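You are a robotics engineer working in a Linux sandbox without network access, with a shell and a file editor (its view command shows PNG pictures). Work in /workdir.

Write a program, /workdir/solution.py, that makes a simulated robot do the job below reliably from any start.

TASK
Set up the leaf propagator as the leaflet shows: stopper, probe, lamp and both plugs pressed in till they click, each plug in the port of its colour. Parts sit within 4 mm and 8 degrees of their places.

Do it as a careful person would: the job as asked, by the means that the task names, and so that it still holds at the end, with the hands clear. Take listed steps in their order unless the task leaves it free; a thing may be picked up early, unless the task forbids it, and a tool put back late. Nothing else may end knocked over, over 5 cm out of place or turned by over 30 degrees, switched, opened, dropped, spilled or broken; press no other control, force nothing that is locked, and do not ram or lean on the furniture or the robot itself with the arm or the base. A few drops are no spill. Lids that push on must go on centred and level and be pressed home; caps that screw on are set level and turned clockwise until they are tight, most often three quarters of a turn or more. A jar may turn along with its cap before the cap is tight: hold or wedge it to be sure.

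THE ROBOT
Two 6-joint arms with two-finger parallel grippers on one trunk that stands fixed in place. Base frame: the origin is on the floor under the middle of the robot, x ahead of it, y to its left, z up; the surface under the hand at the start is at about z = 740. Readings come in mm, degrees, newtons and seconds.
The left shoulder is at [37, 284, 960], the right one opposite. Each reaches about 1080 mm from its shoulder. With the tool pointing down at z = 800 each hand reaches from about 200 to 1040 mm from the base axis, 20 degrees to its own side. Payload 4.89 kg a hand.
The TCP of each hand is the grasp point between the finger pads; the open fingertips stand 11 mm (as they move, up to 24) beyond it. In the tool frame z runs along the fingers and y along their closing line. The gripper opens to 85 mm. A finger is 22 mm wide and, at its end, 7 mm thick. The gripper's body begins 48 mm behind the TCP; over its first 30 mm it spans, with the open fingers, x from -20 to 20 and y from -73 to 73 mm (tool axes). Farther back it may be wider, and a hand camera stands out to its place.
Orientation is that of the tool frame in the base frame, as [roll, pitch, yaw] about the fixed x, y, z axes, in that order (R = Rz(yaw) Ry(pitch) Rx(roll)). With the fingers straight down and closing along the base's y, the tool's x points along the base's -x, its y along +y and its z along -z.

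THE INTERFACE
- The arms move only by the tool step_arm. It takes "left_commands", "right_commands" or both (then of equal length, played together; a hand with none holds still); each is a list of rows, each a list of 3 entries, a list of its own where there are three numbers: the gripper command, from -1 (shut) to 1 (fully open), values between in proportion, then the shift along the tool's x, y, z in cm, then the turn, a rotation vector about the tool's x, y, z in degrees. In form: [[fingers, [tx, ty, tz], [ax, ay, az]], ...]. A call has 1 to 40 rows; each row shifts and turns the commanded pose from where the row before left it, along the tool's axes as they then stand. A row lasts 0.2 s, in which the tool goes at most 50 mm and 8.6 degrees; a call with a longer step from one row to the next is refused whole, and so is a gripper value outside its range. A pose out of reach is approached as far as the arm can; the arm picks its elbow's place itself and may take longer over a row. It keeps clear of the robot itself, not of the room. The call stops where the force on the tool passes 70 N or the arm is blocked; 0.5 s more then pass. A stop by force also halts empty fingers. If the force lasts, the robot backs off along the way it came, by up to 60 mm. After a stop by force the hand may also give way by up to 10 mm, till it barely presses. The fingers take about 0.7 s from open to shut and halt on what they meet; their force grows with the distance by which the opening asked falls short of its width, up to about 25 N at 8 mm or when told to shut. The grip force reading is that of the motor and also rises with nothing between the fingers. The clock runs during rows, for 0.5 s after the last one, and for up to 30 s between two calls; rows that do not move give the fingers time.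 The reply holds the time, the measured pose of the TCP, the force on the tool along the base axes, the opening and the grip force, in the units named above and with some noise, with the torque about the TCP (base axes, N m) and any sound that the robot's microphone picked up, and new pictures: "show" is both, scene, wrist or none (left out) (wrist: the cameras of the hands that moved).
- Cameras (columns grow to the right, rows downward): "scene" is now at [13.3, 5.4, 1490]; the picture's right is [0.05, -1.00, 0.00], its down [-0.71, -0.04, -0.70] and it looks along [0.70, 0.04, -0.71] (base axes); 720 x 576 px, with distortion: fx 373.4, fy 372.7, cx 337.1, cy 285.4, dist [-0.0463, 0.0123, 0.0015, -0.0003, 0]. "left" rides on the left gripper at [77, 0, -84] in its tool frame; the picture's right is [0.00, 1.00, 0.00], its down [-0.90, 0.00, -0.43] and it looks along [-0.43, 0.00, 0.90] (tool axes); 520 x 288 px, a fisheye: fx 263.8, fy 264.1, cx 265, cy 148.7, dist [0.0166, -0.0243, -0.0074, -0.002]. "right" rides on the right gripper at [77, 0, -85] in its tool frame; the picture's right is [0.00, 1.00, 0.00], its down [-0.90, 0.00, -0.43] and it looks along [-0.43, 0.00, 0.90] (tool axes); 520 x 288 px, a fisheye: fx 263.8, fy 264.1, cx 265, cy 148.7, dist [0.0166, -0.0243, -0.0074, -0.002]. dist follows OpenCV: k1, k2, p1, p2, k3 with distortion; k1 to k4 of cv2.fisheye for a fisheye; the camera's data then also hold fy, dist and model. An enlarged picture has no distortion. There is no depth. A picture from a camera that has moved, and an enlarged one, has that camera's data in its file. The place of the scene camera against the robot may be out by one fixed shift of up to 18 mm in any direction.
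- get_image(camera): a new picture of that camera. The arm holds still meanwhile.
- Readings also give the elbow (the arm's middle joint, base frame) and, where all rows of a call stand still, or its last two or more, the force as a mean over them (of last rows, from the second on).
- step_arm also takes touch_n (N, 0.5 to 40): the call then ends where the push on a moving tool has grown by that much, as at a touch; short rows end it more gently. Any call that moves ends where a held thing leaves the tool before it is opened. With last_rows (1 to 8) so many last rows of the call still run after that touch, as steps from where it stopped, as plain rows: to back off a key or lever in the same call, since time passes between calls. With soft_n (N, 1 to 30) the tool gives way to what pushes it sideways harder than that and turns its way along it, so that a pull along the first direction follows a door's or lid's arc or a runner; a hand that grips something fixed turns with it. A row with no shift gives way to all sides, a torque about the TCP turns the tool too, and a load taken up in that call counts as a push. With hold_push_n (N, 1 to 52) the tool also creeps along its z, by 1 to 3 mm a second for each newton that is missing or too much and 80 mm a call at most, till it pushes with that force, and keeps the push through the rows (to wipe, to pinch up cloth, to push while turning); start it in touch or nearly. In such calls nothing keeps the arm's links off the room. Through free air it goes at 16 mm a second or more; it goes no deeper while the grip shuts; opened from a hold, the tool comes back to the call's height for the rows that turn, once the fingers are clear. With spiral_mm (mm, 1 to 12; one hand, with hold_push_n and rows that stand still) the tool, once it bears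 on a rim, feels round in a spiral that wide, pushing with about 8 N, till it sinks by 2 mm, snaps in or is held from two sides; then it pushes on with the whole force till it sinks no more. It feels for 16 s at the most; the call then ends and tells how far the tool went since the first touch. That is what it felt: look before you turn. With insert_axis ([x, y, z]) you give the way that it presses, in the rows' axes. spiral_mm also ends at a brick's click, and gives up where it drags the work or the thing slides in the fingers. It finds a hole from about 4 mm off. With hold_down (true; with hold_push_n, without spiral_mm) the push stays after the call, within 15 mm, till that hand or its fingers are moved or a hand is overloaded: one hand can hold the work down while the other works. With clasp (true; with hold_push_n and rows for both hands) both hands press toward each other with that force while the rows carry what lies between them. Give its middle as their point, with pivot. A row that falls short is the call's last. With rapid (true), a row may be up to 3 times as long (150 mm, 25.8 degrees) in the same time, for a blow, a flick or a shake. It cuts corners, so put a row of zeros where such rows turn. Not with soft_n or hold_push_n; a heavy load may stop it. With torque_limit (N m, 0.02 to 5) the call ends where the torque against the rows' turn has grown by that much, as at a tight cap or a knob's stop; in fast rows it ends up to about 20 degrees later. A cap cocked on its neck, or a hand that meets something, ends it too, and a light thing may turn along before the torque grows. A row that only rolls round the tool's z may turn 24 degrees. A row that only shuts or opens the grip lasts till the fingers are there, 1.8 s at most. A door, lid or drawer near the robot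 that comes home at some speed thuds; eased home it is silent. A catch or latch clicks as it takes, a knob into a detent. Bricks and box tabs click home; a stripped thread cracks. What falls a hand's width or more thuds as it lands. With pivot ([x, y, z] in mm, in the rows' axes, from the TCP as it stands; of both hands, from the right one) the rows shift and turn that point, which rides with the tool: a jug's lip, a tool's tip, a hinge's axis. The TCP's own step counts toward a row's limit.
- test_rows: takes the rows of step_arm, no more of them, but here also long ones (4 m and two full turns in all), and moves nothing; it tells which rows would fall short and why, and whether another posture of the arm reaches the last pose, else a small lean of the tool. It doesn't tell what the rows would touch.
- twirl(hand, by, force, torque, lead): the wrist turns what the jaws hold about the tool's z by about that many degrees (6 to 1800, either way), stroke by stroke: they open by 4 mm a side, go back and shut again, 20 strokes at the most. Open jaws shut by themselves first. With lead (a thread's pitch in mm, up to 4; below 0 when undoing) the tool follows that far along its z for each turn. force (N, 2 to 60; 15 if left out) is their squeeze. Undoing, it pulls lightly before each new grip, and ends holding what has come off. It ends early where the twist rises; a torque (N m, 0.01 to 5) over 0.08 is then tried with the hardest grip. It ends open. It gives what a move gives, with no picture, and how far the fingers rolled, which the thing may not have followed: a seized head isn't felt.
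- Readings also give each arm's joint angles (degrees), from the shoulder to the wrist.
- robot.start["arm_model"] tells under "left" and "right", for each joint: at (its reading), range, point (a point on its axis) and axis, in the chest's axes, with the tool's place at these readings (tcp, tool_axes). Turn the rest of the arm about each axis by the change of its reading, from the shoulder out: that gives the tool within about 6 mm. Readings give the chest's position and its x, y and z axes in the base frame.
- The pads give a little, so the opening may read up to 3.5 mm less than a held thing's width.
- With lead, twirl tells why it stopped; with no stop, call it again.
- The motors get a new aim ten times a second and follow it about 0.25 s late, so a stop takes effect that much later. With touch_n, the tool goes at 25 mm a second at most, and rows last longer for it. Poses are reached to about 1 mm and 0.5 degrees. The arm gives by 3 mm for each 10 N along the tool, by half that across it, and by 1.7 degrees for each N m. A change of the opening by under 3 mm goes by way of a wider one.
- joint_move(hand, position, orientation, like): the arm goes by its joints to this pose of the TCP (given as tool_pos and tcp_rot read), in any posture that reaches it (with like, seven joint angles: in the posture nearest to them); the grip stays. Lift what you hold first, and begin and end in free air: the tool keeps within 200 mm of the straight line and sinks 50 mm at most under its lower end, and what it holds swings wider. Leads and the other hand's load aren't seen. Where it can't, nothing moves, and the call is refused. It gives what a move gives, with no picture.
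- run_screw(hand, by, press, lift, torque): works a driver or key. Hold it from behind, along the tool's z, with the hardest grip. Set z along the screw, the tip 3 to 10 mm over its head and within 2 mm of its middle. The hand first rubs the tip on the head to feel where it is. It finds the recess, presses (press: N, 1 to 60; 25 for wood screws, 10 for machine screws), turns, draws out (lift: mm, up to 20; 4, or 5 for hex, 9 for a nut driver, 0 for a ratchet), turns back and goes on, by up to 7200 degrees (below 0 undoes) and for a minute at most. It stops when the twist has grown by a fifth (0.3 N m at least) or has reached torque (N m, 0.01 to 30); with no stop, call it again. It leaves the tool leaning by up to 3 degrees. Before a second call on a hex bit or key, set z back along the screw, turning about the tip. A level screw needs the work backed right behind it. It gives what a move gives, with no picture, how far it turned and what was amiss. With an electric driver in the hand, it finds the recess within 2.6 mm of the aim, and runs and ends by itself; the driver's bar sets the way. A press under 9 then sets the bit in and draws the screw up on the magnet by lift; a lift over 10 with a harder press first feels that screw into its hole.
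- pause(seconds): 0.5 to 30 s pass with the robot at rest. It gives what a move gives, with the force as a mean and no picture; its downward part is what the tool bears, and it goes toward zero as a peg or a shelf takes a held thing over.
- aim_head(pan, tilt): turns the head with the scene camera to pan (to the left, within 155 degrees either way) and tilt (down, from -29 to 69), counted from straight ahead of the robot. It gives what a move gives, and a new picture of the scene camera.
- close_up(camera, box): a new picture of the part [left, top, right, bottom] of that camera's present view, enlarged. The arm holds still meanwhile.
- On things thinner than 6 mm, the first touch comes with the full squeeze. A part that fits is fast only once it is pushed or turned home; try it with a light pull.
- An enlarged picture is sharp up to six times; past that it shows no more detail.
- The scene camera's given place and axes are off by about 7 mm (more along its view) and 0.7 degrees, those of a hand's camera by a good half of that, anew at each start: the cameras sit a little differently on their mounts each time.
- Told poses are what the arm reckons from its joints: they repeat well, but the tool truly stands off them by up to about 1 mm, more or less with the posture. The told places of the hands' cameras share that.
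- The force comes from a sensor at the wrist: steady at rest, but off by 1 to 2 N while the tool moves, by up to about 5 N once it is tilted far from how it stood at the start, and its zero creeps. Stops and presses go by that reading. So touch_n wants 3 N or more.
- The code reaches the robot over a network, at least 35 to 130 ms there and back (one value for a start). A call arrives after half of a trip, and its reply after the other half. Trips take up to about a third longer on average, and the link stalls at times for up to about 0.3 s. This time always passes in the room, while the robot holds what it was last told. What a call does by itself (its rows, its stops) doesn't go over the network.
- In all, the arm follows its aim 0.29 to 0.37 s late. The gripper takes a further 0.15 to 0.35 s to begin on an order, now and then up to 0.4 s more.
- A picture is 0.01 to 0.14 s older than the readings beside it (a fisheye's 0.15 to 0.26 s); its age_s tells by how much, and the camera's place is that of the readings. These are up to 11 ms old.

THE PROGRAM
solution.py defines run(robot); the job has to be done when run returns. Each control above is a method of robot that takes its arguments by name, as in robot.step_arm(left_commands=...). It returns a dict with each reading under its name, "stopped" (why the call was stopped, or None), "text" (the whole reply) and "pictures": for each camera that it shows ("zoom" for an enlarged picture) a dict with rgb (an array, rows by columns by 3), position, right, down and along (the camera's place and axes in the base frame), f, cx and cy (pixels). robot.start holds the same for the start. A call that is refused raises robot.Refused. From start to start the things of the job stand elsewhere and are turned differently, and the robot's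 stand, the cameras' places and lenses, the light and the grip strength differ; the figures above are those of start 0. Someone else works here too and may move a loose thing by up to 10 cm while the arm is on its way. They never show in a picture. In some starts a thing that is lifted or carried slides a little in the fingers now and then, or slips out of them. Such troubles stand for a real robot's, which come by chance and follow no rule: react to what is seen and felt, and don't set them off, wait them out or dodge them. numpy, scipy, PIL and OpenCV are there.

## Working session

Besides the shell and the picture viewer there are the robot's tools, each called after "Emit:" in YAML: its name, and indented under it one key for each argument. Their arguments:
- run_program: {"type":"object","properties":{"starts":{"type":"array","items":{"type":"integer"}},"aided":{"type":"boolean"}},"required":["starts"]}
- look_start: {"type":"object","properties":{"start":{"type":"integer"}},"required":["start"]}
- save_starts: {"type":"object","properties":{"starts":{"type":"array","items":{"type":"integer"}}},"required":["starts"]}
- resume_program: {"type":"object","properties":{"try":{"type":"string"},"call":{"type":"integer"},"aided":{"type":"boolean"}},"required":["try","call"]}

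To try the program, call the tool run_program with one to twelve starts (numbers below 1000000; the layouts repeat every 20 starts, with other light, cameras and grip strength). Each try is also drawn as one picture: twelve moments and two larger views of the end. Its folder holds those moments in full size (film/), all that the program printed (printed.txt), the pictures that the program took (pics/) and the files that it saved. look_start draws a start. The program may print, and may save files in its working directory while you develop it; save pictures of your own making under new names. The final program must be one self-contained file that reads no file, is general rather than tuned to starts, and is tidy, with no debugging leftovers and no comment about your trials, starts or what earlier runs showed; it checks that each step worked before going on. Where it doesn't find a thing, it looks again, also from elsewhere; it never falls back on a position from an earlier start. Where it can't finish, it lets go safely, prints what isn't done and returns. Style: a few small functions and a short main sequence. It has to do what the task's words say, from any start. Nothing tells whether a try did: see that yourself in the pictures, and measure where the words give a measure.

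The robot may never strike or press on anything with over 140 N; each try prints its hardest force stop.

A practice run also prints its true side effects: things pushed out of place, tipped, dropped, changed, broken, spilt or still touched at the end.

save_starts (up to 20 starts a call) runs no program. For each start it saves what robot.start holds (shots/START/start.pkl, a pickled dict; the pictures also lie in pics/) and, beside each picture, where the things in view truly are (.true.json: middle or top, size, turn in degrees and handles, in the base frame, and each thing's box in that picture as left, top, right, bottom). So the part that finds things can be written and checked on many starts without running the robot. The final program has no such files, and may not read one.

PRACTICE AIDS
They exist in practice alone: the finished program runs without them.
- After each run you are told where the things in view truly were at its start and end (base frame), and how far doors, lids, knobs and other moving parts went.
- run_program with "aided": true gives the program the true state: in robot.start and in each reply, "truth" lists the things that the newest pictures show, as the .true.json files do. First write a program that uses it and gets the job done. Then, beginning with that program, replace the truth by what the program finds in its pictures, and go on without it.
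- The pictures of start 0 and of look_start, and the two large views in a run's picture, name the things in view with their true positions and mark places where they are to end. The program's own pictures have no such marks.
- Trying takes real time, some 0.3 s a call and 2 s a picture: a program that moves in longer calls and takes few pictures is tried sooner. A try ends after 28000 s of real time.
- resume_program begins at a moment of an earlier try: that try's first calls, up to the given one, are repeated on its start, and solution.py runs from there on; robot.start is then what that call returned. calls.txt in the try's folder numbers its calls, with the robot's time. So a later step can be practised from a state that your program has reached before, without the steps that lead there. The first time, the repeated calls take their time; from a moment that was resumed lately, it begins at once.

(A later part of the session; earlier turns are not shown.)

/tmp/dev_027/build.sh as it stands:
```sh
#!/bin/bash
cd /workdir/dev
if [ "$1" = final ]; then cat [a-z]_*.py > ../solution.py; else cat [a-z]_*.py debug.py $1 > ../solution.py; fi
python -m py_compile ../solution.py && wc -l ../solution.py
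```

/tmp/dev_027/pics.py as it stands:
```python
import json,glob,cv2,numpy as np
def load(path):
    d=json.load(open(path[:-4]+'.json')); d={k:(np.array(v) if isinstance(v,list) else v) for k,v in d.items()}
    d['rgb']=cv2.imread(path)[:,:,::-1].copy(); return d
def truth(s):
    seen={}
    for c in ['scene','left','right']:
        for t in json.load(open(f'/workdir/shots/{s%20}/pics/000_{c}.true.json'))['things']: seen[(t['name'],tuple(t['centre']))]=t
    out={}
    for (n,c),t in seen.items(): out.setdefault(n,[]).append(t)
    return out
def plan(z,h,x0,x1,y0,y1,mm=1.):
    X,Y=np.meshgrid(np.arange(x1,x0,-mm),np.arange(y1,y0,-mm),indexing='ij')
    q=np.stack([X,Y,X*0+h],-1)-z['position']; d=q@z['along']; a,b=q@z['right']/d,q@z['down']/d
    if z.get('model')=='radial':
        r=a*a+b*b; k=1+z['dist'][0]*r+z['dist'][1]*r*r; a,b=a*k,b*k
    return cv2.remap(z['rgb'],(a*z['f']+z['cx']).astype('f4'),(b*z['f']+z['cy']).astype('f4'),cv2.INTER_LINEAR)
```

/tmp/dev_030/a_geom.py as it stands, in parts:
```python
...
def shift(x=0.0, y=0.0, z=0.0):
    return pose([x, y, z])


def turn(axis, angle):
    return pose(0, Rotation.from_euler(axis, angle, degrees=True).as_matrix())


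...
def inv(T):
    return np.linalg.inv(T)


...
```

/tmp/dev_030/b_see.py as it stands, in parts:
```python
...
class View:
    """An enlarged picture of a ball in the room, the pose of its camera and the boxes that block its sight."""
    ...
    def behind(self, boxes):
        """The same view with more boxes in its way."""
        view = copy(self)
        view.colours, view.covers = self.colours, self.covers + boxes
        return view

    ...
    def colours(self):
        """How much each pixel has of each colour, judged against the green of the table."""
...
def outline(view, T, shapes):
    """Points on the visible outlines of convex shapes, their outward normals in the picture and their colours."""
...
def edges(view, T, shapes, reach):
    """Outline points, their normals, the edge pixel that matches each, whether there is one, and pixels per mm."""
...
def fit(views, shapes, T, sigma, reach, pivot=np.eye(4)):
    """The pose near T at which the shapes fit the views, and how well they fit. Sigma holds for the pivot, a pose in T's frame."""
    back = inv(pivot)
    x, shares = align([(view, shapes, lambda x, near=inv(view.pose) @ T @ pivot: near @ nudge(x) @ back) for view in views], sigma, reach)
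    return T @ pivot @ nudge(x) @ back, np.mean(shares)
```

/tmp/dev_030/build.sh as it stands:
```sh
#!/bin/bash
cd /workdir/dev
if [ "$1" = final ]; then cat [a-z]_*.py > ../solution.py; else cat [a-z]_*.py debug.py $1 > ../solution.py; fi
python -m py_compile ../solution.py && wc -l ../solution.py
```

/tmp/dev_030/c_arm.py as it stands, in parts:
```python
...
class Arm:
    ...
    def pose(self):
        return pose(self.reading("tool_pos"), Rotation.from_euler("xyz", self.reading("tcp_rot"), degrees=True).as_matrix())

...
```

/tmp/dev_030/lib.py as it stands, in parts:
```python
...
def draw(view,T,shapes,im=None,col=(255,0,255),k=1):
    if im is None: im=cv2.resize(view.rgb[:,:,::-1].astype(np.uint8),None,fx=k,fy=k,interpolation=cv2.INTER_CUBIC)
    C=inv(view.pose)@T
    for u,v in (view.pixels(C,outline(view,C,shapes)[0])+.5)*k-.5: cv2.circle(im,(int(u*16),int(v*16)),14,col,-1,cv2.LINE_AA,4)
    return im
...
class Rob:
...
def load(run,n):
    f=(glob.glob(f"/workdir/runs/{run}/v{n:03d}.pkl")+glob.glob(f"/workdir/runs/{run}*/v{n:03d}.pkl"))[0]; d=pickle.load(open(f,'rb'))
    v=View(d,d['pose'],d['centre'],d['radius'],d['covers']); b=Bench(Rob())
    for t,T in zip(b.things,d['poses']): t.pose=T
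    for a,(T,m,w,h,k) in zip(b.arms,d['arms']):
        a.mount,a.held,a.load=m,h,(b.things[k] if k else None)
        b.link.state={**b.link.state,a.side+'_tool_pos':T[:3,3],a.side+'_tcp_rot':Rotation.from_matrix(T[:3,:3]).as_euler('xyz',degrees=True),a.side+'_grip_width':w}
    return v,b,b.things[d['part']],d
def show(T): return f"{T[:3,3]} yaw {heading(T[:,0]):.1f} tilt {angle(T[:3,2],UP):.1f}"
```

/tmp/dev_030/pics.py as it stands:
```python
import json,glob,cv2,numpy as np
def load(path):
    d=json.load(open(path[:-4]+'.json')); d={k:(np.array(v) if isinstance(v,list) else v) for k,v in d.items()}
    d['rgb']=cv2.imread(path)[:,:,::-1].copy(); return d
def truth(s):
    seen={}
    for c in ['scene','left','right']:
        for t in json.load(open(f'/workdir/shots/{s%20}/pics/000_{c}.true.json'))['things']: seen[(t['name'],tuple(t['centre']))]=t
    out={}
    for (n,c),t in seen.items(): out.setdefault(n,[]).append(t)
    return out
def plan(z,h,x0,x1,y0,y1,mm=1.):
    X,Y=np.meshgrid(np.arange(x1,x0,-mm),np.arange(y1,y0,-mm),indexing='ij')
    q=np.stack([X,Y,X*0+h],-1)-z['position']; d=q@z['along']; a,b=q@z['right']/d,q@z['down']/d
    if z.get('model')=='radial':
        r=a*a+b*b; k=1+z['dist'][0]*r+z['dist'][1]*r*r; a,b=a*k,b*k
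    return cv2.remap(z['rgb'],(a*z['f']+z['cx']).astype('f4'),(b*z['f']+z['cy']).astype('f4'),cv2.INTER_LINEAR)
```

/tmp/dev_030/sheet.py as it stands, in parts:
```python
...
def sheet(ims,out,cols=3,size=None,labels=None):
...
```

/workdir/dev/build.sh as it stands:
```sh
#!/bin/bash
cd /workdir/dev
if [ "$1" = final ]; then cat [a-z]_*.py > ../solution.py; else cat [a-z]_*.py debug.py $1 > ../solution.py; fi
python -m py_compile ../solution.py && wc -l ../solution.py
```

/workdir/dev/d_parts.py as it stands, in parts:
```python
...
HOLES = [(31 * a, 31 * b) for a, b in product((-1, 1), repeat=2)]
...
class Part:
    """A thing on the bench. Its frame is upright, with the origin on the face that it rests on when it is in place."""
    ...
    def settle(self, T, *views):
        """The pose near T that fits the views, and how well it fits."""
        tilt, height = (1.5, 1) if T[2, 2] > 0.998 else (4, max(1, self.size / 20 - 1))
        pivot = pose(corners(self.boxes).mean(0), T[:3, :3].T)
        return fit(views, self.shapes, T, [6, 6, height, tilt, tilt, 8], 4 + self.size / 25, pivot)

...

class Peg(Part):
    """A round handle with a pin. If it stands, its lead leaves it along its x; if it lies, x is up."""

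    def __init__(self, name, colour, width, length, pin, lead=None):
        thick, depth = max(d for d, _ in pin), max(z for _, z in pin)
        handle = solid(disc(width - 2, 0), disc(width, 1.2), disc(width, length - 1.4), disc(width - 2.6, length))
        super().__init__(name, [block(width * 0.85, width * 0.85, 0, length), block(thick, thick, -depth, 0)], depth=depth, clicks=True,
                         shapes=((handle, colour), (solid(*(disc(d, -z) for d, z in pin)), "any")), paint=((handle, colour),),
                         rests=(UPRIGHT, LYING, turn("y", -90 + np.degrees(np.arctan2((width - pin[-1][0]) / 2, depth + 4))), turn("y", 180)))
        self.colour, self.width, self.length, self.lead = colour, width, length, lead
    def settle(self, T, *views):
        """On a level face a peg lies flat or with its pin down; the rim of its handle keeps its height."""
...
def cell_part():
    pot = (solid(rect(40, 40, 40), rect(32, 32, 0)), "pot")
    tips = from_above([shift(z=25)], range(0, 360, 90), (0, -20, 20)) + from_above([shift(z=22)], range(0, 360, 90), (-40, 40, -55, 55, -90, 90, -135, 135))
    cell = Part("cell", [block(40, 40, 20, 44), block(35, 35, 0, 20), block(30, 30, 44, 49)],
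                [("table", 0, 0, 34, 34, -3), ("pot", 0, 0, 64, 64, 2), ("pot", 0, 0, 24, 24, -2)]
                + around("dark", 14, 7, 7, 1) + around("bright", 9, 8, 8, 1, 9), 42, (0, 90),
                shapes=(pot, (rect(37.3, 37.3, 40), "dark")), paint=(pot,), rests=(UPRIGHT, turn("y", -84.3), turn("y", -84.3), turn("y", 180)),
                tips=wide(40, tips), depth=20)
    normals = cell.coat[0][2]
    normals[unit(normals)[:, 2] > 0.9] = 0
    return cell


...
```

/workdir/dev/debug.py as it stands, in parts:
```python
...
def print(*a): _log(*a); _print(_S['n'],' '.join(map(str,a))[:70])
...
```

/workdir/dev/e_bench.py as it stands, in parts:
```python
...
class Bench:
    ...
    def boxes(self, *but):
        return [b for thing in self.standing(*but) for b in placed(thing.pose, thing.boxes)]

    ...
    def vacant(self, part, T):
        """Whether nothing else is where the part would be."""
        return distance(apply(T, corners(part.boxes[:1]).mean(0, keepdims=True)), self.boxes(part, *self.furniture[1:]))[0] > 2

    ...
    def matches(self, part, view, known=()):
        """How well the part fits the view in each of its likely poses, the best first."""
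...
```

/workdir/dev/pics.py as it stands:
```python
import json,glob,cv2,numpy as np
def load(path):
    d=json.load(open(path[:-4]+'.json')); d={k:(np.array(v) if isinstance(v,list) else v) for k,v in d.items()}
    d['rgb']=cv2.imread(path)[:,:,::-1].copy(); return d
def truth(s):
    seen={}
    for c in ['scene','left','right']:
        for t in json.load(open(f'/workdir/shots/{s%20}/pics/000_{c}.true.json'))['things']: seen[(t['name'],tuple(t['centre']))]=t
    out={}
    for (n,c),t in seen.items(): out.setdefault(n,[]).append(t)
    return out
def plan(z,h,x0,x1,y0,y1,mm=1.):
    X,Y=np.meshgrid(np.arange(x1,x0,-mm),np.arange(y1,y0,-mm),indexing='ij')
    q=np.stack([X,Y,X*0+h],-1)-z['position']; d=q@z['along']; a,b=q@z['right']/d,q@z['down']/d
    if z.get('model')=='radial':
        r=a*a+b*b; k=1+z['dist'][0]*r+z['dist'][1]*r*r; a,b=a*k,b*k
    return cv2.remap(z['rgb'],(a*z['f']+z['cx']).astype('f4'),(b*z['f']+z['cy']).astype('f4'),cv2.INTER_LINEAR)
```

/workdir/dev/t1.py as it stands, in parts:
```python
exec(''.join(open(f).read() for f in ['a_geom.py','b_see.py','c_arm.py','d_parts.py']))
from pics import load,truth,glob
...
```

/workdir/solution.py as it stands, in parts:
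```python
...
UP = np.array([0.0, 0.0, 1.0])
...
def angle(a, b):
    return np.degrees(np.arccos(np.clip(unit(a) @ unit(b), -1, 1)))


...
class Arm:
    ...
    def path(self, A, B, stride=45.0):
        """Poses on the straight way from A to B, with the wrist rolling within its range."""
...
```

View /tmp/a.png

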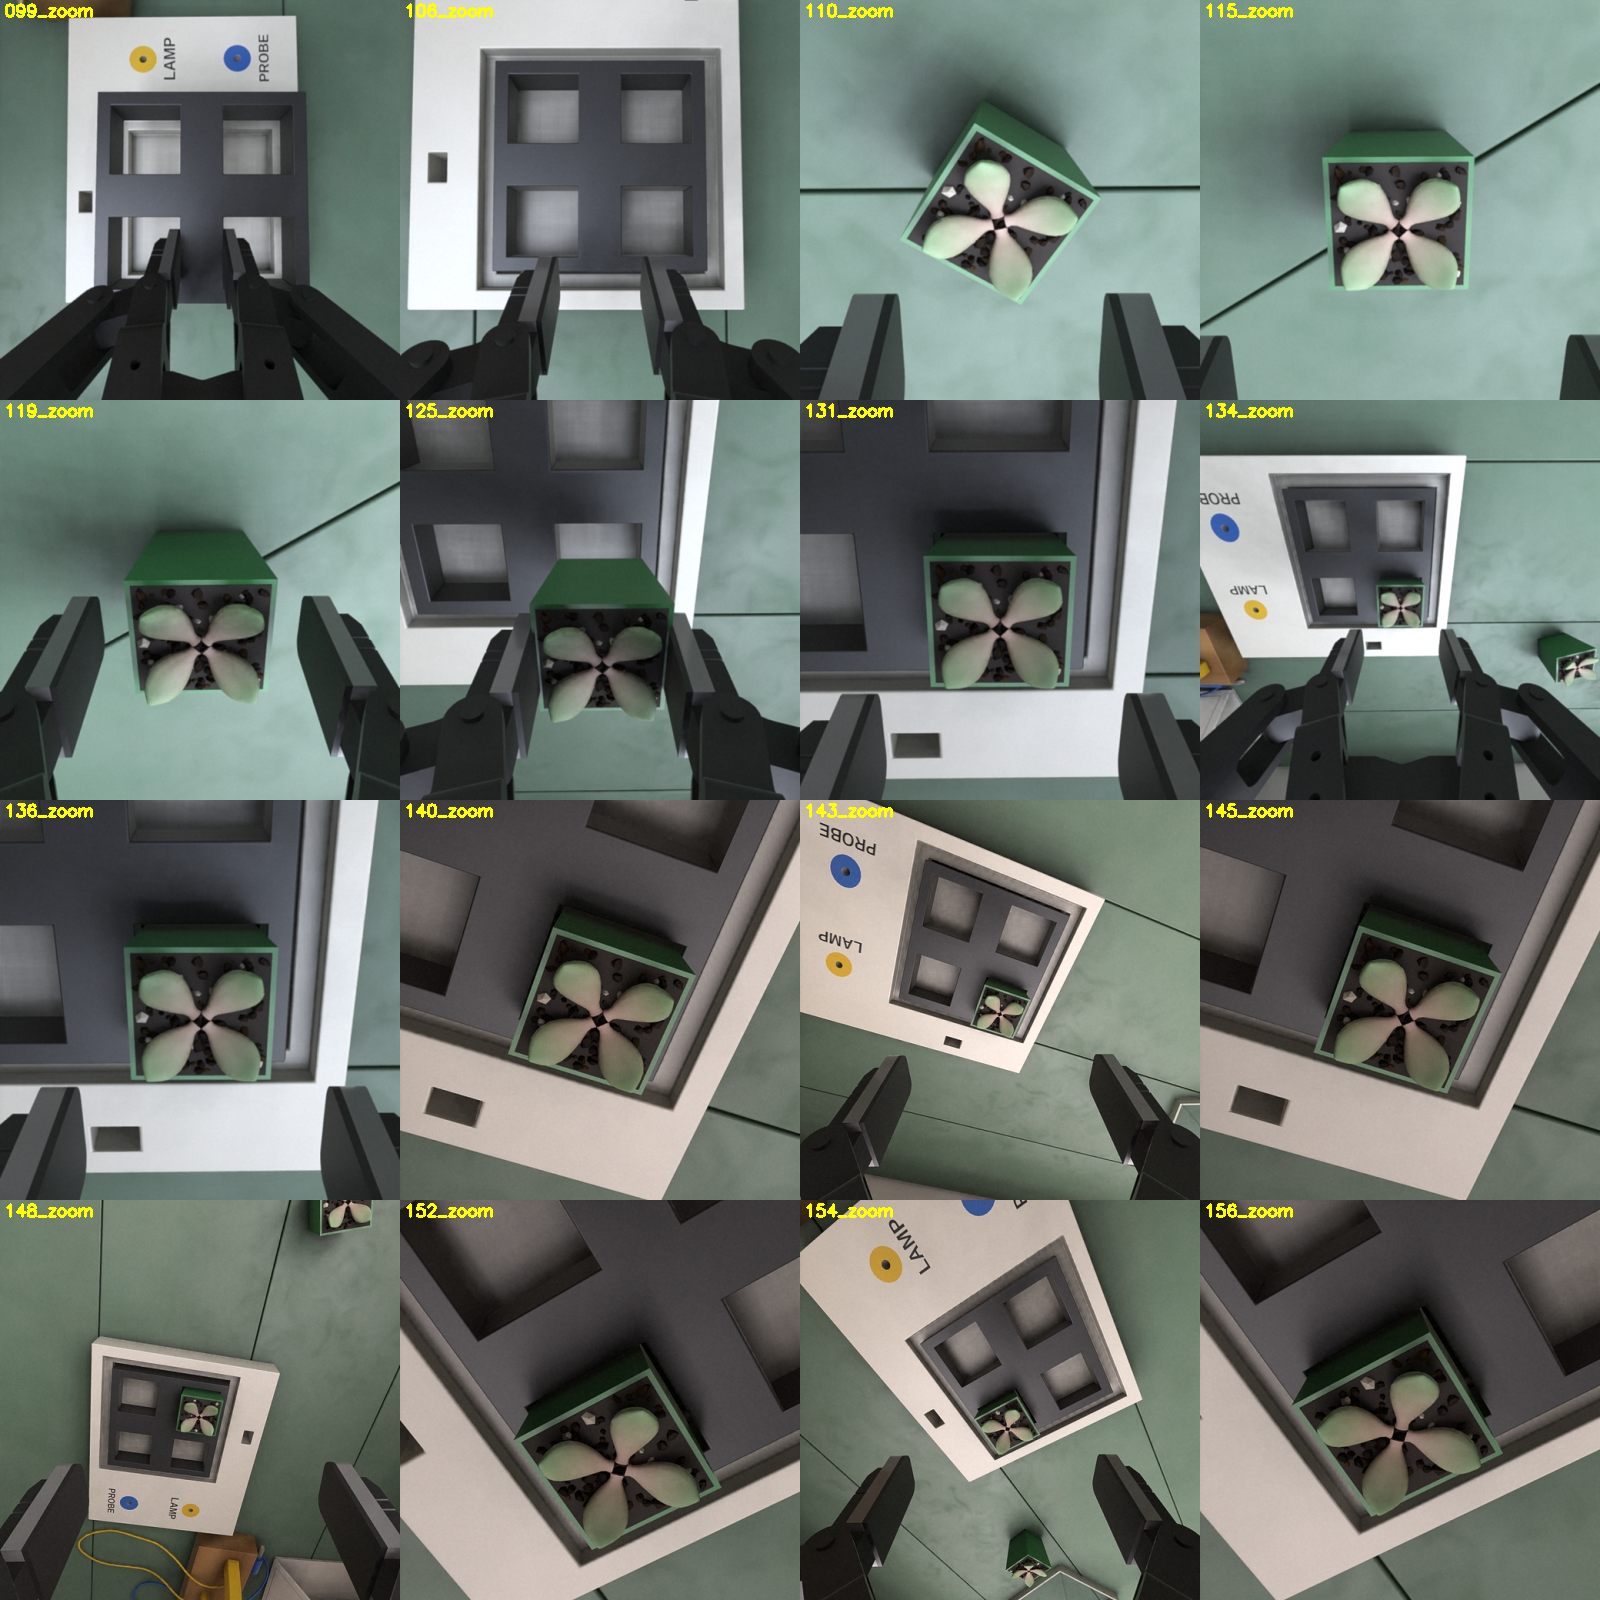

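```bash
cd /workdir/dev; export OMP_NUM_THREADS=1; cat > t20.py <<'P'
from lib import *
D='/workdir/runs/034_start192/pics/'
def pv(n,centre,radius,cast=None):
    j=json.load(open(f'{D}{n:03d}_zoom.json')); j['rgb']=cv2.imread(f'{D}{n:03d}_zoom.png')[:,:,::-1]
    R=Rotation.from_matrix(np.array([j[k] for k in('right','down','along')]).T).as_matrix()
    return View(j,pose(j['position'],R),centre,radius,(),cast)
b=Bench(Rob()); b.base.pose=shift(749,-115,740)@turn('z',-90); b.grid.pose=shift(735,-81,752)
casts={s:tuple(np.mean([pv(n,[749,-115,770],200).cast for n in ns],0)) for s,ns in (('l',(10,14,18)),('r',(23,27,31)))}; print(casts)
c=b.cells[0]; ims=[]
for n,s in ((131,'l'),(136,'l'),(140,'r'),(152,'r')):
    T0=shift(767,-50,752); v=pv(n,[767,-50,777],57,casts[s]); c.pose=T0
    m=b.matches(c,v,[T0]); print(n,[(round(o,2),show(T)) for o,T in m[:2]])
    w=v.behind(b.boxes(c)); T,sh=c.settle(T0,w); print('  settle',show(T),sh, 'vacant',b.vacant(c,T))
    pts,nr,uv,ok,sc=edges(w,inv(w.pose)@T,c.shapes,.6); col=outline(w,inv(w.pose)@T,c.shapes)[2]; print('  ',{k:(int(ok[col==k].sum()),int((col==k).sum())) for k in set(col)}, 'any',c.__class__ and fit([w],[(p,'any') for p,_ in c.shapes],T,[1]*6,2)[1], np.median(v.light[v.table]))
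    ims+=[draw(w,T,c.shapes),cv2.cvtColor((v.colours['pot']*255).astype('u1'),cv2.COLOR_GRAY2BGR)]
sheet(ims,'/tmp/a.png',4,400)
P
python t20.py
```

```text
{'l': (np.float32(-0.10829457), np.float32(0.14651759)), 'r': (np.float32(0.03027749), np.float32(0.13743854))}
131 [(np.float64(0.61), '[763.11 -48.73 752.46] yaw 0.2 tilt 0.2'), (np.float64(0.18), '[769.43 -48.48 739.98] yaw 0.7 tilt 0.1')]
  settle [763.11 -48.73 752.46] yaw 0.2 tilt 0.2 0.5084745762711864 vacant True
   {np.str_('dark'): (88, 100), np.str_('pot'): (3, 77)} any 0.7796610169491526 4.8244605
136 [(np.float64(0.65), '[763.01 -48.81 752.5 ] yaw 0.1 tilt 0.3'), (np.float64(0.18), '[769.43 -48.48 739.99] yaw 0.9 tilt 0.0')]
  settle [763.01 -48.81 752.5 ] yaw 0.1 tilt 0.3 0.5480225988700564 vacant True
   {np.str_('dark'): (88, 100), np.str_('pot'): (9, 77)} any 0.943502824858757 4.851675
140 [(np.float64(0.6), '[768.91 -50.33 752.38] yaw -0.0 tilt 0.1'), (np.float64(0.18), '[774.49 -48.27 739.97] yaw -0.7 tilt 0.1')]
  settle [768.91 -50.33 752.38] yaw -0.0 tilt 0.1 0.5 vacant True
   {np.str_('dark'): (89, 100), np.str_('pot'): (4, 100)} any 0.9180327868852459 4.7516375
152 [(np.float64(0.66), '[768.93 -49.95 752.41] yaw -0.1 tilt 0.4'), (np.float64(0.21), '[814.09 -72.01 740.13] yaw 85.4 tilt 0.4')]
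  settle [768.93 -49.95 752.41] yaw -0.1 tilt 0.4 0.5617977528089888 vacant True
   {np.str_('dark'): (83, 100), np.str_('pot'): (22, 79)} any 0.898876404494382 4.704091
```

View /tmp/a.png

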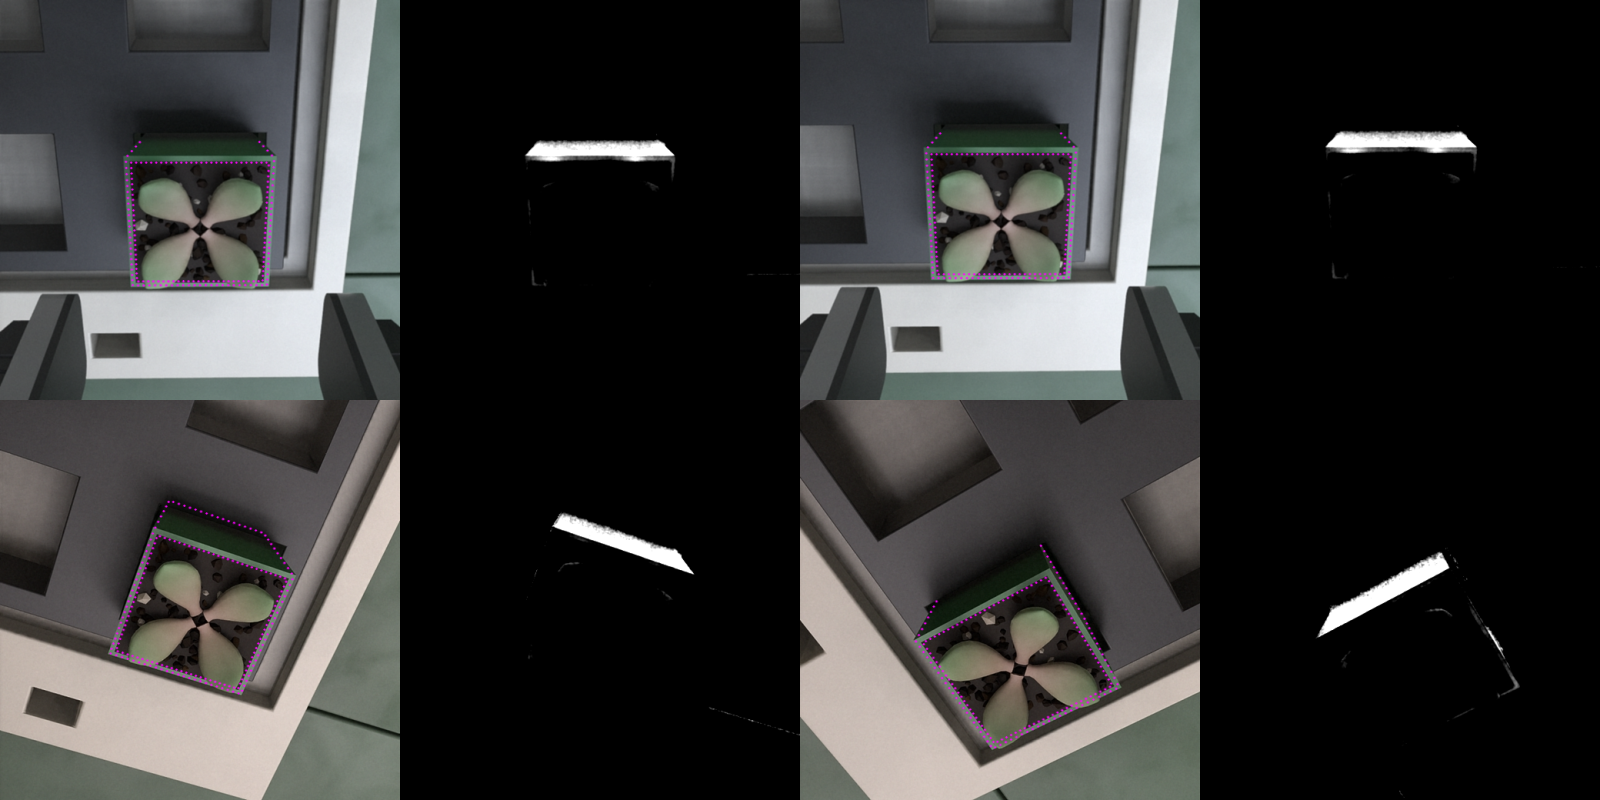

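```bash
cd /workdir/dev; export OMP_NUM_THREADS=1; python - <<'P'
def sub(f,a,b):
    s=open(f).read(); assert s.count(a)==1,(f,a,s.count(a)); open(f,'w').write(s.replace(a,b))
sub('d_parts.py','''class Peg(Part):
''','''class Cell(Part):
    def settle(self, T, *views):
        """Light may bleach the rim of an upright cell, so it need not look green once the soil inside it fits."""
        T, share = super().settle(T, *views)
        if T[2, 2] < 0.99 or not 0.35 < share < 0.7:
            return T, share
        (pot, _), soil = self.shapes
        bleached, more = fit(views, ((pot, "any"), soil), T, [1, 1, 1, 1, 1, 2], 1.5, shift(z=40))
        return (bleached, more - 0.1) if more > max(share + 0.1, 0.7) else (T, share)


class Peg(Part):
''')
sub('d_parts.py','cell = Part("cell"','cell = Cell("cell"')
P
cat >> t20.py <<'P'
print('--- empty holes')
b.base.pose=shift(749,-115,740)@turn('z',-90)
for n,s in ((106,'r'),(106,'l'),(131,'l'),(134,'l'),(140,'r'),(143,'r'),(148,'r'),(154,'r')):
    out=[]
    for h in HOLES:
        T0=b.grid.pose@shift(*h); v=pv(n,T0[:3,3],57,casts[s]); w=v.behind(b.boxes(c)); T,sh=c.settle(T0,w); out.append((round(float(sh),2),round(float(Part.settle(c,T0,w)[1]),2)))
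    print(n,out)
P
python t20.py | grep -v "np.str"; for p in grid cell dome; do echo $p; cat ../runs/0{23,25,27,30,31}_*/log.txt | grep "see $p True" | awk '{print $6}' | sort -n | awk '{a[NR]=$1} END{print NR, a[1],a[2],a[3],a[4],a[5],a[int(NR/10)],a[int(NR/2)]}'; done; cat ../runs/0{23,25,27,30,31}_*/log.txt | grep -E "see (cell|dome|grid) False" | awk '$6>0.3' | cut -c1-90
```

```text
{'l': (np.float32(-0.10829457), np.float32(0.14651759)), 'r': (np.float32(0.03027749), np.float32(0.13743854))}
131 [(np.float64(0.79), '[762.82 -48.76 752.92] yaw 0.2 tilt 0.3'), (np.float64(0.18), '[769.43 -48.48 739.98] yaw 0.7 tilt 0.1')]
  settle [762.82 -48.76 752.92] yaw 0.2 tilt 0.3 0.6909604519774012 vacant True
136 [(np.float64(0.91), '[762.72 -48.86 753.01] yaw 0.1 tilt 0.4')]
  settle [762.72 -48.86 753.01] yaw 0.1 tilt 0.4 0.8096045197740113 vacant True
140 [(np.float64(0.91), '[768.68 -50.37 752.72] yaw -0.0 tilt 0.1')]
  settle [768.68 -50.37 752.72] yaw -0.0 tilt 0.1 0.812568306010929 vacant True
152 [(np.float64(0.85), '[768.96 -50.13 752.71] yaw -0.1 tilt 0.5')]
  settle [768.96 -50.13 752.71] yaw -0.1 tilt 0.5 0.748314606741573 vacant True
--- empty holes
106 [(0.26, 0.26), (0.14, 0.14), (0.26, 0.26), (0.19, 0.19)]
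106 [(0.26, 0.26), (0.14, 0.14), (0.26, 0.26), (0.19, 0.19)]
131 [(0.06, 0.06), (0.08, 0.08), (0.18, 0.18), (0.7, 0.51)]
134 [(0.14, 0.14), (0.1, 0.1), (0.29, 0.29), (0.47, 0.47)]
140 [(0.0, 0.0), (0.37, 0.37), (0.34, 0.34), (0.81, 0.51)]
143 [(0.26, 0.26), (0.22, 0.22), (0.16, 0.16), (0.61, 0.43)]
148 [(0.24, 0.24), (0.14, 0.14), (0.21, 0.21), (0.63, 0.58)]
154 [(0.28, 0.28), (0.18, 0.18), (0.26, 0.26), (0.4, 0.4)]
grid
63 0.88 0.90 0.91 0.92 0.92 0.92 0.98
cell
263 0.31 0.43 0.47 0.47 0.47 0.59 0.67
dome
62 0.81 0.82 0.85 0.85 0.85 0.86 0.92
[170 569s] see cell False 0.65 [617.6  39.7 753.7] yaw 90.4 tilt 0.3 
[133 462s] see cell False 0.37 [667.5  50.8 753.2] yaw 90.0 tilt 0.2 
[137 470s] see cell False 0.43 [668.2  51.6 753.8] yaw 90.2 tilt 1.2 
[88 322s] see cell False 0.45 [717.3 101.9 752.7] yaw 90.1 tilt 0.1 
[92 331s] see cell False 0.60 [717.1 102.1 752.4] yaw 90.1 tilt 0.2 
[139 441s] see cell False 0.53 [717.2  40.2 752.9] yaw 0.5 tilt 0.4 
[154 617s] see cell False 0.33 [668.1 -60.4 752.8] yaw -0.2 tilt 0.4 
[88 397s] see cell False 0.33 [616.7 101.7 753.2] yaw 90.2 tilt 0.3 
```

```bash
cd /workdir/dev; export OMP_NUM_THREADS=1; cat > t21.py <<'P'
from lib import *
import re
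n=0;bad=0;sh=[]
for r in sorted(glob.glob('/workdir/runs/03[01]_*'))+sorted(glob.glob('/workdir/runs/02[357]_*')):
    for l in open(r+'/log.txt'):
        m=re.match(r'\[(\d+) \d+s\] see cell (True|False) ([\d.]+) \[(.*)\] yaw \S+ tilt ([\d.]+)',l)
        if m and (m[2]=='False' or float(m[3])<0.58 or float(m[5])>5):
            v,b,part,d=load(os.path.basename(r),int(m[1])); s,T=b.matches(part,v,[part.pose])[0]
            old=np.array(m[4].split(),float); e=np.linalg.norm(T[:3,3]-old)
            print(r[14:],m[1],m[2],m[3],'tilt',m[5],'->',round(s,2),f'moved {e:.1f} tilt {angle(T[:3,2],UP):.0f}',flush=True)
P
timeout 120 python t21.py; ./build.sh final; cp ../solution.py /tmp/final_035.py; diff /tmp/final_033.py ../solution.py
```

```text
030_start160 167 False 0.01 tilt 0.4 -> 0.25 moved 78.1 tilt 85
030_start160 169 True 0.68 tilt 82.8 -> 0.65 moved 0.8 tilt 82
030_start160 171 True 0.74 tilt 82.1 -> 0.79 moved 0.0 tilt 82
030_start160 187 False 0.00 tilt 59.7 -> 0.18 moved 45.3 tilt 0
030_start160 189 False 0.00 tilt 59.7 -> 0.2 moved 58.5 tilt 3
030_start160 195 True 0.90 tilt 83.0 -> 0.95 moved 0.4 tilt 84
030_start160 213 True 0.64 tilt 81.8 -> 0.54 moved 0.9 tilt 83
030_start164 85 False 0.00 tilt 0.3 -> 0.24 moved 30.8 tilt 0
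030_start164 87 True 0.98 tilt 82.7 -> 0.91 moved 0.1 tilt 83
030_start164 89 True 0.92 tilt 83.1 -> 0.97 moved 0.1 tilt 83
030_start164 130 True 0.57 tilt 0.4 -> 0.85 moved 0.1 tilt 0
031_start162 141 True 0.56 tilt 0.3 -> 0.86 moved 0.1 tilt 0
023_start102 170 False 0.65 tilt 0.3 -> 0.85 moved 0.3 tilt 0
023_start102 172 True 0.31 tilt 0.4 -> 0.44 moved 0.0 tilt 0
023_start102 174 False 0.28 tilt 0.4 -> 0.89 moved 2.7 tilt 0
023_start107 91 True 0.57 tilt 0.6 -> 0.92 moved 0.1 tilt 1
023_start109 88 False 0.07 tilt 0.2 -> 0.44 moved 1.7 tilt 0
023_start109 133 False 0.37 tilt 0.2 -> 0.87 moved 0.7 tilt 0
023_start109 135 True 0.43 tilt 1.2 -> 0.81 moved 0.9 tilt 1
023_start109 137 False 0.43 tilt 1.2 -> 0.87 moved 0.8 tilt 2
023_start110 110 False 0.00 tilt 0.2 -> 0.1 moved 0.0 tilt 0
023_start110 112 True 0.79 tilt 82.7 -> 0.73 moved 0.3 tilt 83
023_start110 114 True 0.69 tilt 81.7 -> 0.73 moved 0.1 tilt 82
023_start110 132 True 0.64 tilt 81.5 -> 0.51 moved 0.6 tilt 82
023_start110 150 True 0.67 tilt 81.3 -> 0.48 moved 2.0 tilt 84
023_start110 170 False 0.19 tilt 1.0 -> 0.93 moved 5.0 tilt 0
023_start110 172 True 0.47 tilt 0.6 -> 0.8 moved 0.1 tilt 0
023_start114 88 False 0.45 tilt 0.1 -> 0.92 moved 0.2 tilt 0
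023_start114 90 True 0.48 tilt 0.2 -> 0.44 moved 3.0 tilt 0
023_start114 92 False 0.60 tilt 0.2 -> 0.93 moved 0.2 tilt 0
023_start114 139 False 0.53 tilt 0.4 -> 0.87 moved 0.1 tilt 0
023_start114 141 True 0.47 tilt 0.7 -> 0.57 moved 0.1 tilt 1
025_start120 96 True 0.57 tilt 0.4 -> 0.87 moved 0.1 tilt 0
025_start123 68 True 0.56 tilt 0.5 -> 0.9 moved 0.6 tilt 1
025_start123 109 True 0.56 tilt 0.4 -> 0.9 moved 0.1 tilt 0
025_start126 154 False 0.33 tilt 0.4 -> 0.83 moved 0.5 tilt 0
025_start126 156 True 0.49 tilt 0.4 -> 0.75 moved 0.1 tilt 1
025_start127 83 True 0.56 tilt 0.6 -> 0.91 moved 0.1 tilt 1
025_start127 102 True 0.56 tilt 0.2 -> 0.87 moved 0.2 tilt 0
027_start128 90 True 0.56 tilt 0.4 -> 0.88 moved 0.3 tilt 0
027_start133 88 False 0.33 tilt 0.3 -> 0.9 moved 0.5 tilt 0
027_start133 90 True 0.47 tilt 0.3 -> 0.77 moved 0.2 tilt 1
027_start133 92 True 0.57 tilt 0.3 -> 0.92 moved 0.2 tilt 0
1452 ../solution.py
688a689,699
> class Cell(Part):
>     def settle(self, T, *views):
>         """Light may bleach the rim of an upright cell, so it need not look green once the soil inside it fits."""
>         T, share = super().settle(T, *views)
>         if T[2, 2] < 0.99 or not 0.35 < share < 0.7:
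>             return T, share
>         (pot, _), soil = self.shapes
>         bleached, more = fit(views, ((pot, "any"), soil), T, [1, 1, 1, 1, 1, 2], 1.5, shift(z=40))
>         return (bleached, more - 0.1) if more > max(share + 0.1, 0.7) else (T, share)
> 
> 
779c790
<     cell = Part("cell", [block(40, 40, 20, 44), block(35, 35, 0, 20), block(30, 30, 44, 49)],
---
>     cell = Cell("cell", [block(40, 40, 20, 44), block(35, 35, 0, 20), block(30, 30, 44, 49)],
```

Emit:
run_program:
  starts: [212,197,198,180,187]

```text
start 212: the program ran to its end; ended at 856 s after 393 calls; force stops 0; side effects: none; picture: runs/035_start212/film.png
truly, at the start (base frame, mm): cell grid middle [988.0, 9.0, 750.0], turned 45.0 degrees; leaf cutting cell middle [712.0, 304.0, 765.0], turned 118.0 degrees; leaf cutting cell middle [849.0, 144.0, 765.0], turned 19.0 degrees; leaf cutting cell middle [646.0, 184.0, 765.0], turned 57.0 degrees; leaf cutting cell middle [690.0, 395.0, 765.0], turned -89.0 degrees; clear dome middle [870.0, 302.0, 780.0], turned -69.0 degrees; vent stopper middle [850.0, -508.0, 774.0], turned -93.0 degrees; grow lamp middle [788.0, -275.0, 835.0], turned -93.0 degrees; yellow plug middle [823.0, -347.0, 779.0], turned -93.0 degrees; blue plug middle [818.0, -467.0, 779.0], turned -93.0 degrees; lamp lead middle [735.0, -315.0, 755.0]; propagator base middle [749.0, -115.0, 755.0], turned -90.0 degrees; probe lead middle [804.0, -375.0, 768.0]
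truly, at the end (base frame, mm): cell grid middle [735.0, -80.0, 762.0], turned 0.0 degrees; leaf cutting cell middle [705.0, -111.0, 777.0], turned 90.0 degrees; leaf cutting cell middle [767.0, -110.0, 777.0], turned 0.0 degrees; leaf cutting cell middle [765.0, -48.0, 777.0], turned 90.0 degrees; leaf cutting cell middle [704.0, -49.0, 777.0], turned -90.0 degrees; clear dome middle [734.0, -79.0, 802.0], turned -90.0 degrees; vent stopper middle [734.0, -39.0, 835.0], turned -102.0 degrees; blue probe middle [734.0, -119.0, 835.0], turned -4.0 degrees; grow lamp middle [766.0, -80.0, 835.0], turned -90.0 degrees; yellow plug middle [828.0, -347.0, 779.0], turned -106.0 degrees; blue plug middle [785.0, -446.0, 747.0], turned -26.0 degrees; probe lead middle [756.0, -282.0, 796.0]
Trying again: no way to take the blue plug
Trying again: no way to take the blue plug
Trying again: no way to take the blue plug
Trying again: the blue plug has its lead in the fingers' way
Trying again: the fingers did not close on the blue plug
Trying again: no way to take the blue plug
Trying again: no way to take the blue plug
Trying again: no way to take the blue plug
Trying again: no way to take the blue plug
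Trying again: no way to take the blue plug
Trying again: no way to take the blue plug
Trying again: no way to take the blue plug
Trying again: no way to take the blue plug
Trying again: no way to take the blue plug
Trying again: no way to take the blue plug
Trying again: no way to take the blue plug
Trying again: no way to take the blue plug
Trying again: no way to take the blue plug
Trying again: no way to take the blue plug
Trying again: no way to take the blue plug
Trying again: no way to take the blue plug
Trying again: no way to take the blue plug
Trying again: no way to take the blue plug
Trying again: no way to take the blue plug
Trying again: no way to take the blue plug
Trying again: no way to take the blue plug
Trying again: no way to take the blue plug
Trying again: no way to take the blue plug
Trying again: no way to take the blue plug
Trying again: no way to take the blue plug
Stopped: the blue plug could not be put in its place
Not done: blue plug, yellow plug

start 197: the program ran to its end; ended at 731 s after 316 calls; force stops 0; side effects: none; picture: runs/035_start197/film.png
truly, at the start (base frame, mm): cell grid middle [931.0, 90.0, 750.0], turned -164.0 degrees; leaf cutting cell middle [672.0, 219.0, 765.0], turned 157.0 degrees; leaf cutting cell middle [515.0, 480.0, 765.0], turned 51.0 degrees; leaf cutting cell middle [597.0, 495.0, 765.0], turned 47.0 degrees; leaf cutting cell middle [667.0, 314.0, 765.0], turned -127.0 degrees; clear dome middle [805.0, 302.0, 780.0], turned 85.0 degrees; vent stopper middle [733.0, -390.0, 774.0], turned -99.0 degrees; blue probe middle [641.0, -238.0, 749.0], turned -174.0 degrees; grow lamp middle [695.0, -151.0, 835.0], turned -99.0 degrees; yellow plug middle [724.0, -227.0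, 779.0], turned -99.0 degrees; blue plug middle [705.0, -345.0, 779.0], turned -99.0 degrees; parts block middle [729.0, -270.0, 756.0], turned -99.0 degrees; probe lead middle [575.0, -314.0, 752.0]; lamp lead middle [639.0, -186.0, 755.0]; propagator leaflet middle [986.0, -331.0, 873.0], turned -91.0 degrees; propagator base middle [699.0, 35.0, 755.0], turned -90.0 degrees
truly, at the end (base frame, mm): cell grid middle [685.0, 71.0, 762.0], turned 180.0 degrees; leaf cutting cell middle [716.0, 102.0, 777.0], turned -180.0 degrees; leaf cutting cell middle [654.0, 40.0, 777.0], turned 0.0 degrees; leaf cutting cell middle [716.0, 39.0, 777.0], turned -1.0 degrees; leaf cutting cell middle [655.0, 102.0, 777.0], turned -90.0 degrees; clear dome middle [685.0, 70.0, 802.0], turned -90.0 degrees; vent stopper middle [685.0, 110.0, 835.0], turned -105.0 degrees; blue probe middle [685.0, 31.0, 835.0], turned -101.0 degrees; grow lamp middle [716.0, 70.0, 835.0], turned -90.0 degrees; yellow plug middle [730.0, -43.0, 777.0], turned -136.0 degrees; blue plug middle [655.0, -43.0, 776.0], turned -64.0 degrees
Trying again: the left hand fell short: stopped in row 8 (left hand): the held thing left the tool; the commanded pose is now the measured one
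Not done: nothing

start 198: the program ran to its end; ended at 1579 s after 713 calls; force stops 1, the hardest at 70 N; side effects: none; picture: runs/035_start198/film.png
truly, at the start (base frame, mm): cell grid middle [477.0, 254.0, 750.0], turned 89.0 degrees; leaf cutting cell middle [676.0, 294.0, 765.0], turned 171.0 degrees; leaf cutting cell middle [737.0, 144.0, 765.0], turned 44.0 degrees; leaf cutting cell middle [442.0, -35.0, 765.0], turned -134.0 degrees; leaf cutting cell middle [449.0, 396.0, 765.0], turned 125.0 degrees; clear dome middle [849.0, 281.0, 780.0], turned 109.0 degrees; vent stopper middle [742.0, -470.0, 774.0], turned -87.0 degrees; blue probe middle [770.0, -315.0, 749.0], turned -178.0 degrees; grow lamp middle [656.0, -245.0, 835.0], turned -87.0 degrees; yellow plug middle [699.0, -312.0, 779.0], turned -87.0 degrees; blue plug middle [706.0, -432.0, 779.0], turned -87.0 degrees; lamp lead middle [608.0, -290.0, 755.0]; probe lead middle [665.0, -332.0, 764.0]; parts block middle [713.0, -354.0, 756.0], turned -87.0 degrees; propagator base middle [649.0, -15.0, 755.0], turned -90.0 degrees
truly, at the end (base frame, mm): cell grid middle [635.0, 21.0, 762.0], turned 89.0 degrees; leaf cutting cell middle [666.0, 51.0, 777.0], turned -180.0 degrees; leaf cutting cell middle [604.0, -11.0, 777.0], turned -1.0 degrees; leaf cutting cell middle [666.0, -11.0, 777.0], turned -180.0 degrees; leaf cutting cell middle [604.0, 51.0, 777.0], turned 180.0 degrees; clear dome middle [634.0, 20.0, 802.0], turned -90.0 degrees; vent stopper middle [634.0, 60.0, 835.0], turned -100.0 degrees; blue probe middle [629.0, -419.0, 748.0], turned 89.0 degrees; grow lamp middle [656.0, -245.0, 835.0], turned -87.0 degrees; yellow plug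 middle [699.0, -312.0, 779.0], turned -87.0 degrees; blue plug middle [701.0, -372.0, 779.0], turned -23.0 degrees; lamp lead middle [608.0, -290.0, 755.0]; probe lead middle [597.0, -436.0, 752.0]
Trying again: the left hand fell short: stopped in row 12 (left hand): the held thing left the tool; the commanded pose is now the measured one
Trying again: the left hand fell short: stopped in row 14 (left hand): the held thing left the tool; the commanded pose is now the measured one
Trying again: the probe has its lead in the fingers' way
Trying again: the probe has its lead in the fingers' way
Trying again: the probe is not where it was
Trying again: the fingers did not close on the probe
Trying again: the probe has its lead in the fingers' way
Trying again: the fingers did not close on the probe
Trying again: the fingers did not close on the probe
Trying again: the fingers did not close on the probe
Trying again: the probe is not where it was
Trying again: the probe is not where it was
Trying again: the probe has its lead in the fingers' way
Trying again: the probe is not where it was
Trying again: the fingers did not close on the probe
Trying again: the probe has its lead in the fingers' way
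Trying again: the probe is not where it was
Trying again: the fingers did not close on the probe
Trying again: the fingers did not close on the probe
Trying again: the probe is not where it was
Trying again: the probe has its lead in the fingers' way
Trying again: the probe is not where it was
Trying again: the right hand fell short: stopped in row 6 (right hand): the force on the tool changed by as much as was asked; the commanded pose now lies on the row's line, as far along as the tool got
Trying again: the probe has its lead in the fingers' way
Stopped: the probe could not be put in its place
Not done: probe, lamp, blue plug, yellow plug

start 180: the program ran to its end; ended at 917 s after 389 calls; force stops 0; side effects: none; picture: runs/035_start180/film.png
truly, at the start (base frame, mm): cell grid middle [982.0, 94.0, 750.0], turned 12.0 degrees; leaf cutting cell middle [612.0, 371.0, 765.0], turned 25.0 degrees; leaf cutting cell middle [573.0, 86.0, 765.0], turned 133.0 degrees; leaf cutting cell middle [936.0, 285.0, 765.0], turned 48.0 degrees; leaf cutting cell middle [527.0, 444.0, 765.0], turned 9.0 degrees; clear dome middle [799.0, 420.0, 780.0], turned -5.0 degrees; vent stopper middle [834.0, -408.0, 774.0], turned -67.0 degrees; blue probe middle [739.0, -461.0, 749.0], turned -19.0 degrees; grow lamp middle [677.0, -225.0, 835.0], turned -67.0 degrees; yellow plug middle [740.0, -274.0, 779.0], turned -67.0 degrees; blue plug middle [787.0, -384.0, 779.0], turned -67.0 degrees; propagator base middle [749.0, -15.0, 755.0], turned -90.0 degrees; lamp lead middle [647.0, -284.0, 755.0]; probe lead middle [667.0, -409.0, 765.0]
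truly, at the end (base frame, mm): cell grid middle [734.0, 21.0, 762.0], turned 0.0 degrees; leaf cutting cell middle [766.0, -8.0, 777.0], turned 0.0 degrees; leaf cutting cell middle [764.0, 52.0, 777.0], turned 179.0 degrees; leaf cutting cell middle [704.0, -11.0, 777.0], turned 0.0 degrees; leaf cutting cell middle [704.0, 51.0, 777.0], turned 0.0 degrees; clear dome middle [729.0, 22.0, 811.0], turned -85.0 degrees; vent stopper middle [725.0, 61.0, 844.0], turned -76.0 degrees; blue probe middle [731.0, -18.0, 844.0], turned 71.0 degrees; grow lamp middle [767.0, 20.0, 835.0], turned -90.0 degrees; yellow plug middle [780.0, -93.0, 777.0], turned -119.0 degrees; blue plug middle [705.0, -93.0, 776.0], turned -61.0 degrees
Trying again: the left hand fell short: stopped in row 7 (left hand): the held thing left the tool; the commanded pose is now the measured one
Trying again: the probe has turned too far in the fingers
Trying again: the right hand fell short: None
Trying again: the lamp has turned too far in the fingers
Not done: nothing

start 187: the program ran to its end; ended at 658 s after 306 calls; force stops 0; side effects: none; picture: runs/035_start187/film.png
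truly, at the start (base frame, mm): cell grid middle [845.0, 238.0, 750.0], turned 110.0 degrees; leaf cutting cell middle [546.0, 544.0, 765.0], turned 69.0 degrees; leaf cutting cell middle [435.0, 344.0, 765.0], turned -106.0 degrees; leaf cutting cell middle [423.0, 98.0, 765.0], turned -16.0 degrees; leaf cutting cell middle [596.0, 230.0, 765.0], turned -25.0 degrees; clear dome middle [801.0, 469.0, 780.0], turned 23.0 degrees; vent stopper middle [715.0, -405.0, 774.0], turned -93.0 degrees; blue probe middle [780.0, -27.0, 748.0], turned -157.0 degrees; grow lamp middle [655.0, -171.0, 835.0], turned -93.0 degrees; yellow plug middle [690.0, -243.0, 779.0], turned -93.0 degrees; blue plug middle [683.0, -363.0, 779.0], turned -93.0 degrees; propagator leaflet middle [879.0, -326.0, 873.0], turned -89.0 degrees; parts block middle [700.0, -286.0, 756.0], turned -93.0 degrees; probe lead middle [669.0, -189.0, 755.0]; lamp lead middle [602.0, -210.0, 755.0]; propagator base middle [598.0, 35.0, 755.0], turned -90.0 degrees
truly, at the end (base frame, mm): cell grid middle [586.0, 70.0, 762.0], turned 90.0 degrees; leaf cutting cell middle [555.0, 39.0, 777.0], turned 1.0 degrees; leaf cutting cell middle [617.0, 38.0, 777.0], turned -90.0 degrees; leaf cutting cell middle [617.0, 101.0, 777.0], turned 0.0 degrees; leaf cutting cell middle [555.0, 102.0, 777.0], turned 0.0 degrees; clear dome middle [585.0, 71.0, 802.0], turned -90.0 degrees; vent stopper middle [585.0, 111.0, 835.0], turned -82.0 degrees; blue probe middle [585.0, 31.0, 835.0], turned -156.0 degrees; grow lamp middle [617.0, 70.0, 835.0], turned -90.0 degrees; yellow plug middle [630.0, -43.0, 776.0], turned -72.0 degrees; blue plug middle [555.0, -43.0, 777.0], turned -64.0 degrees
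Not done: nothing
```

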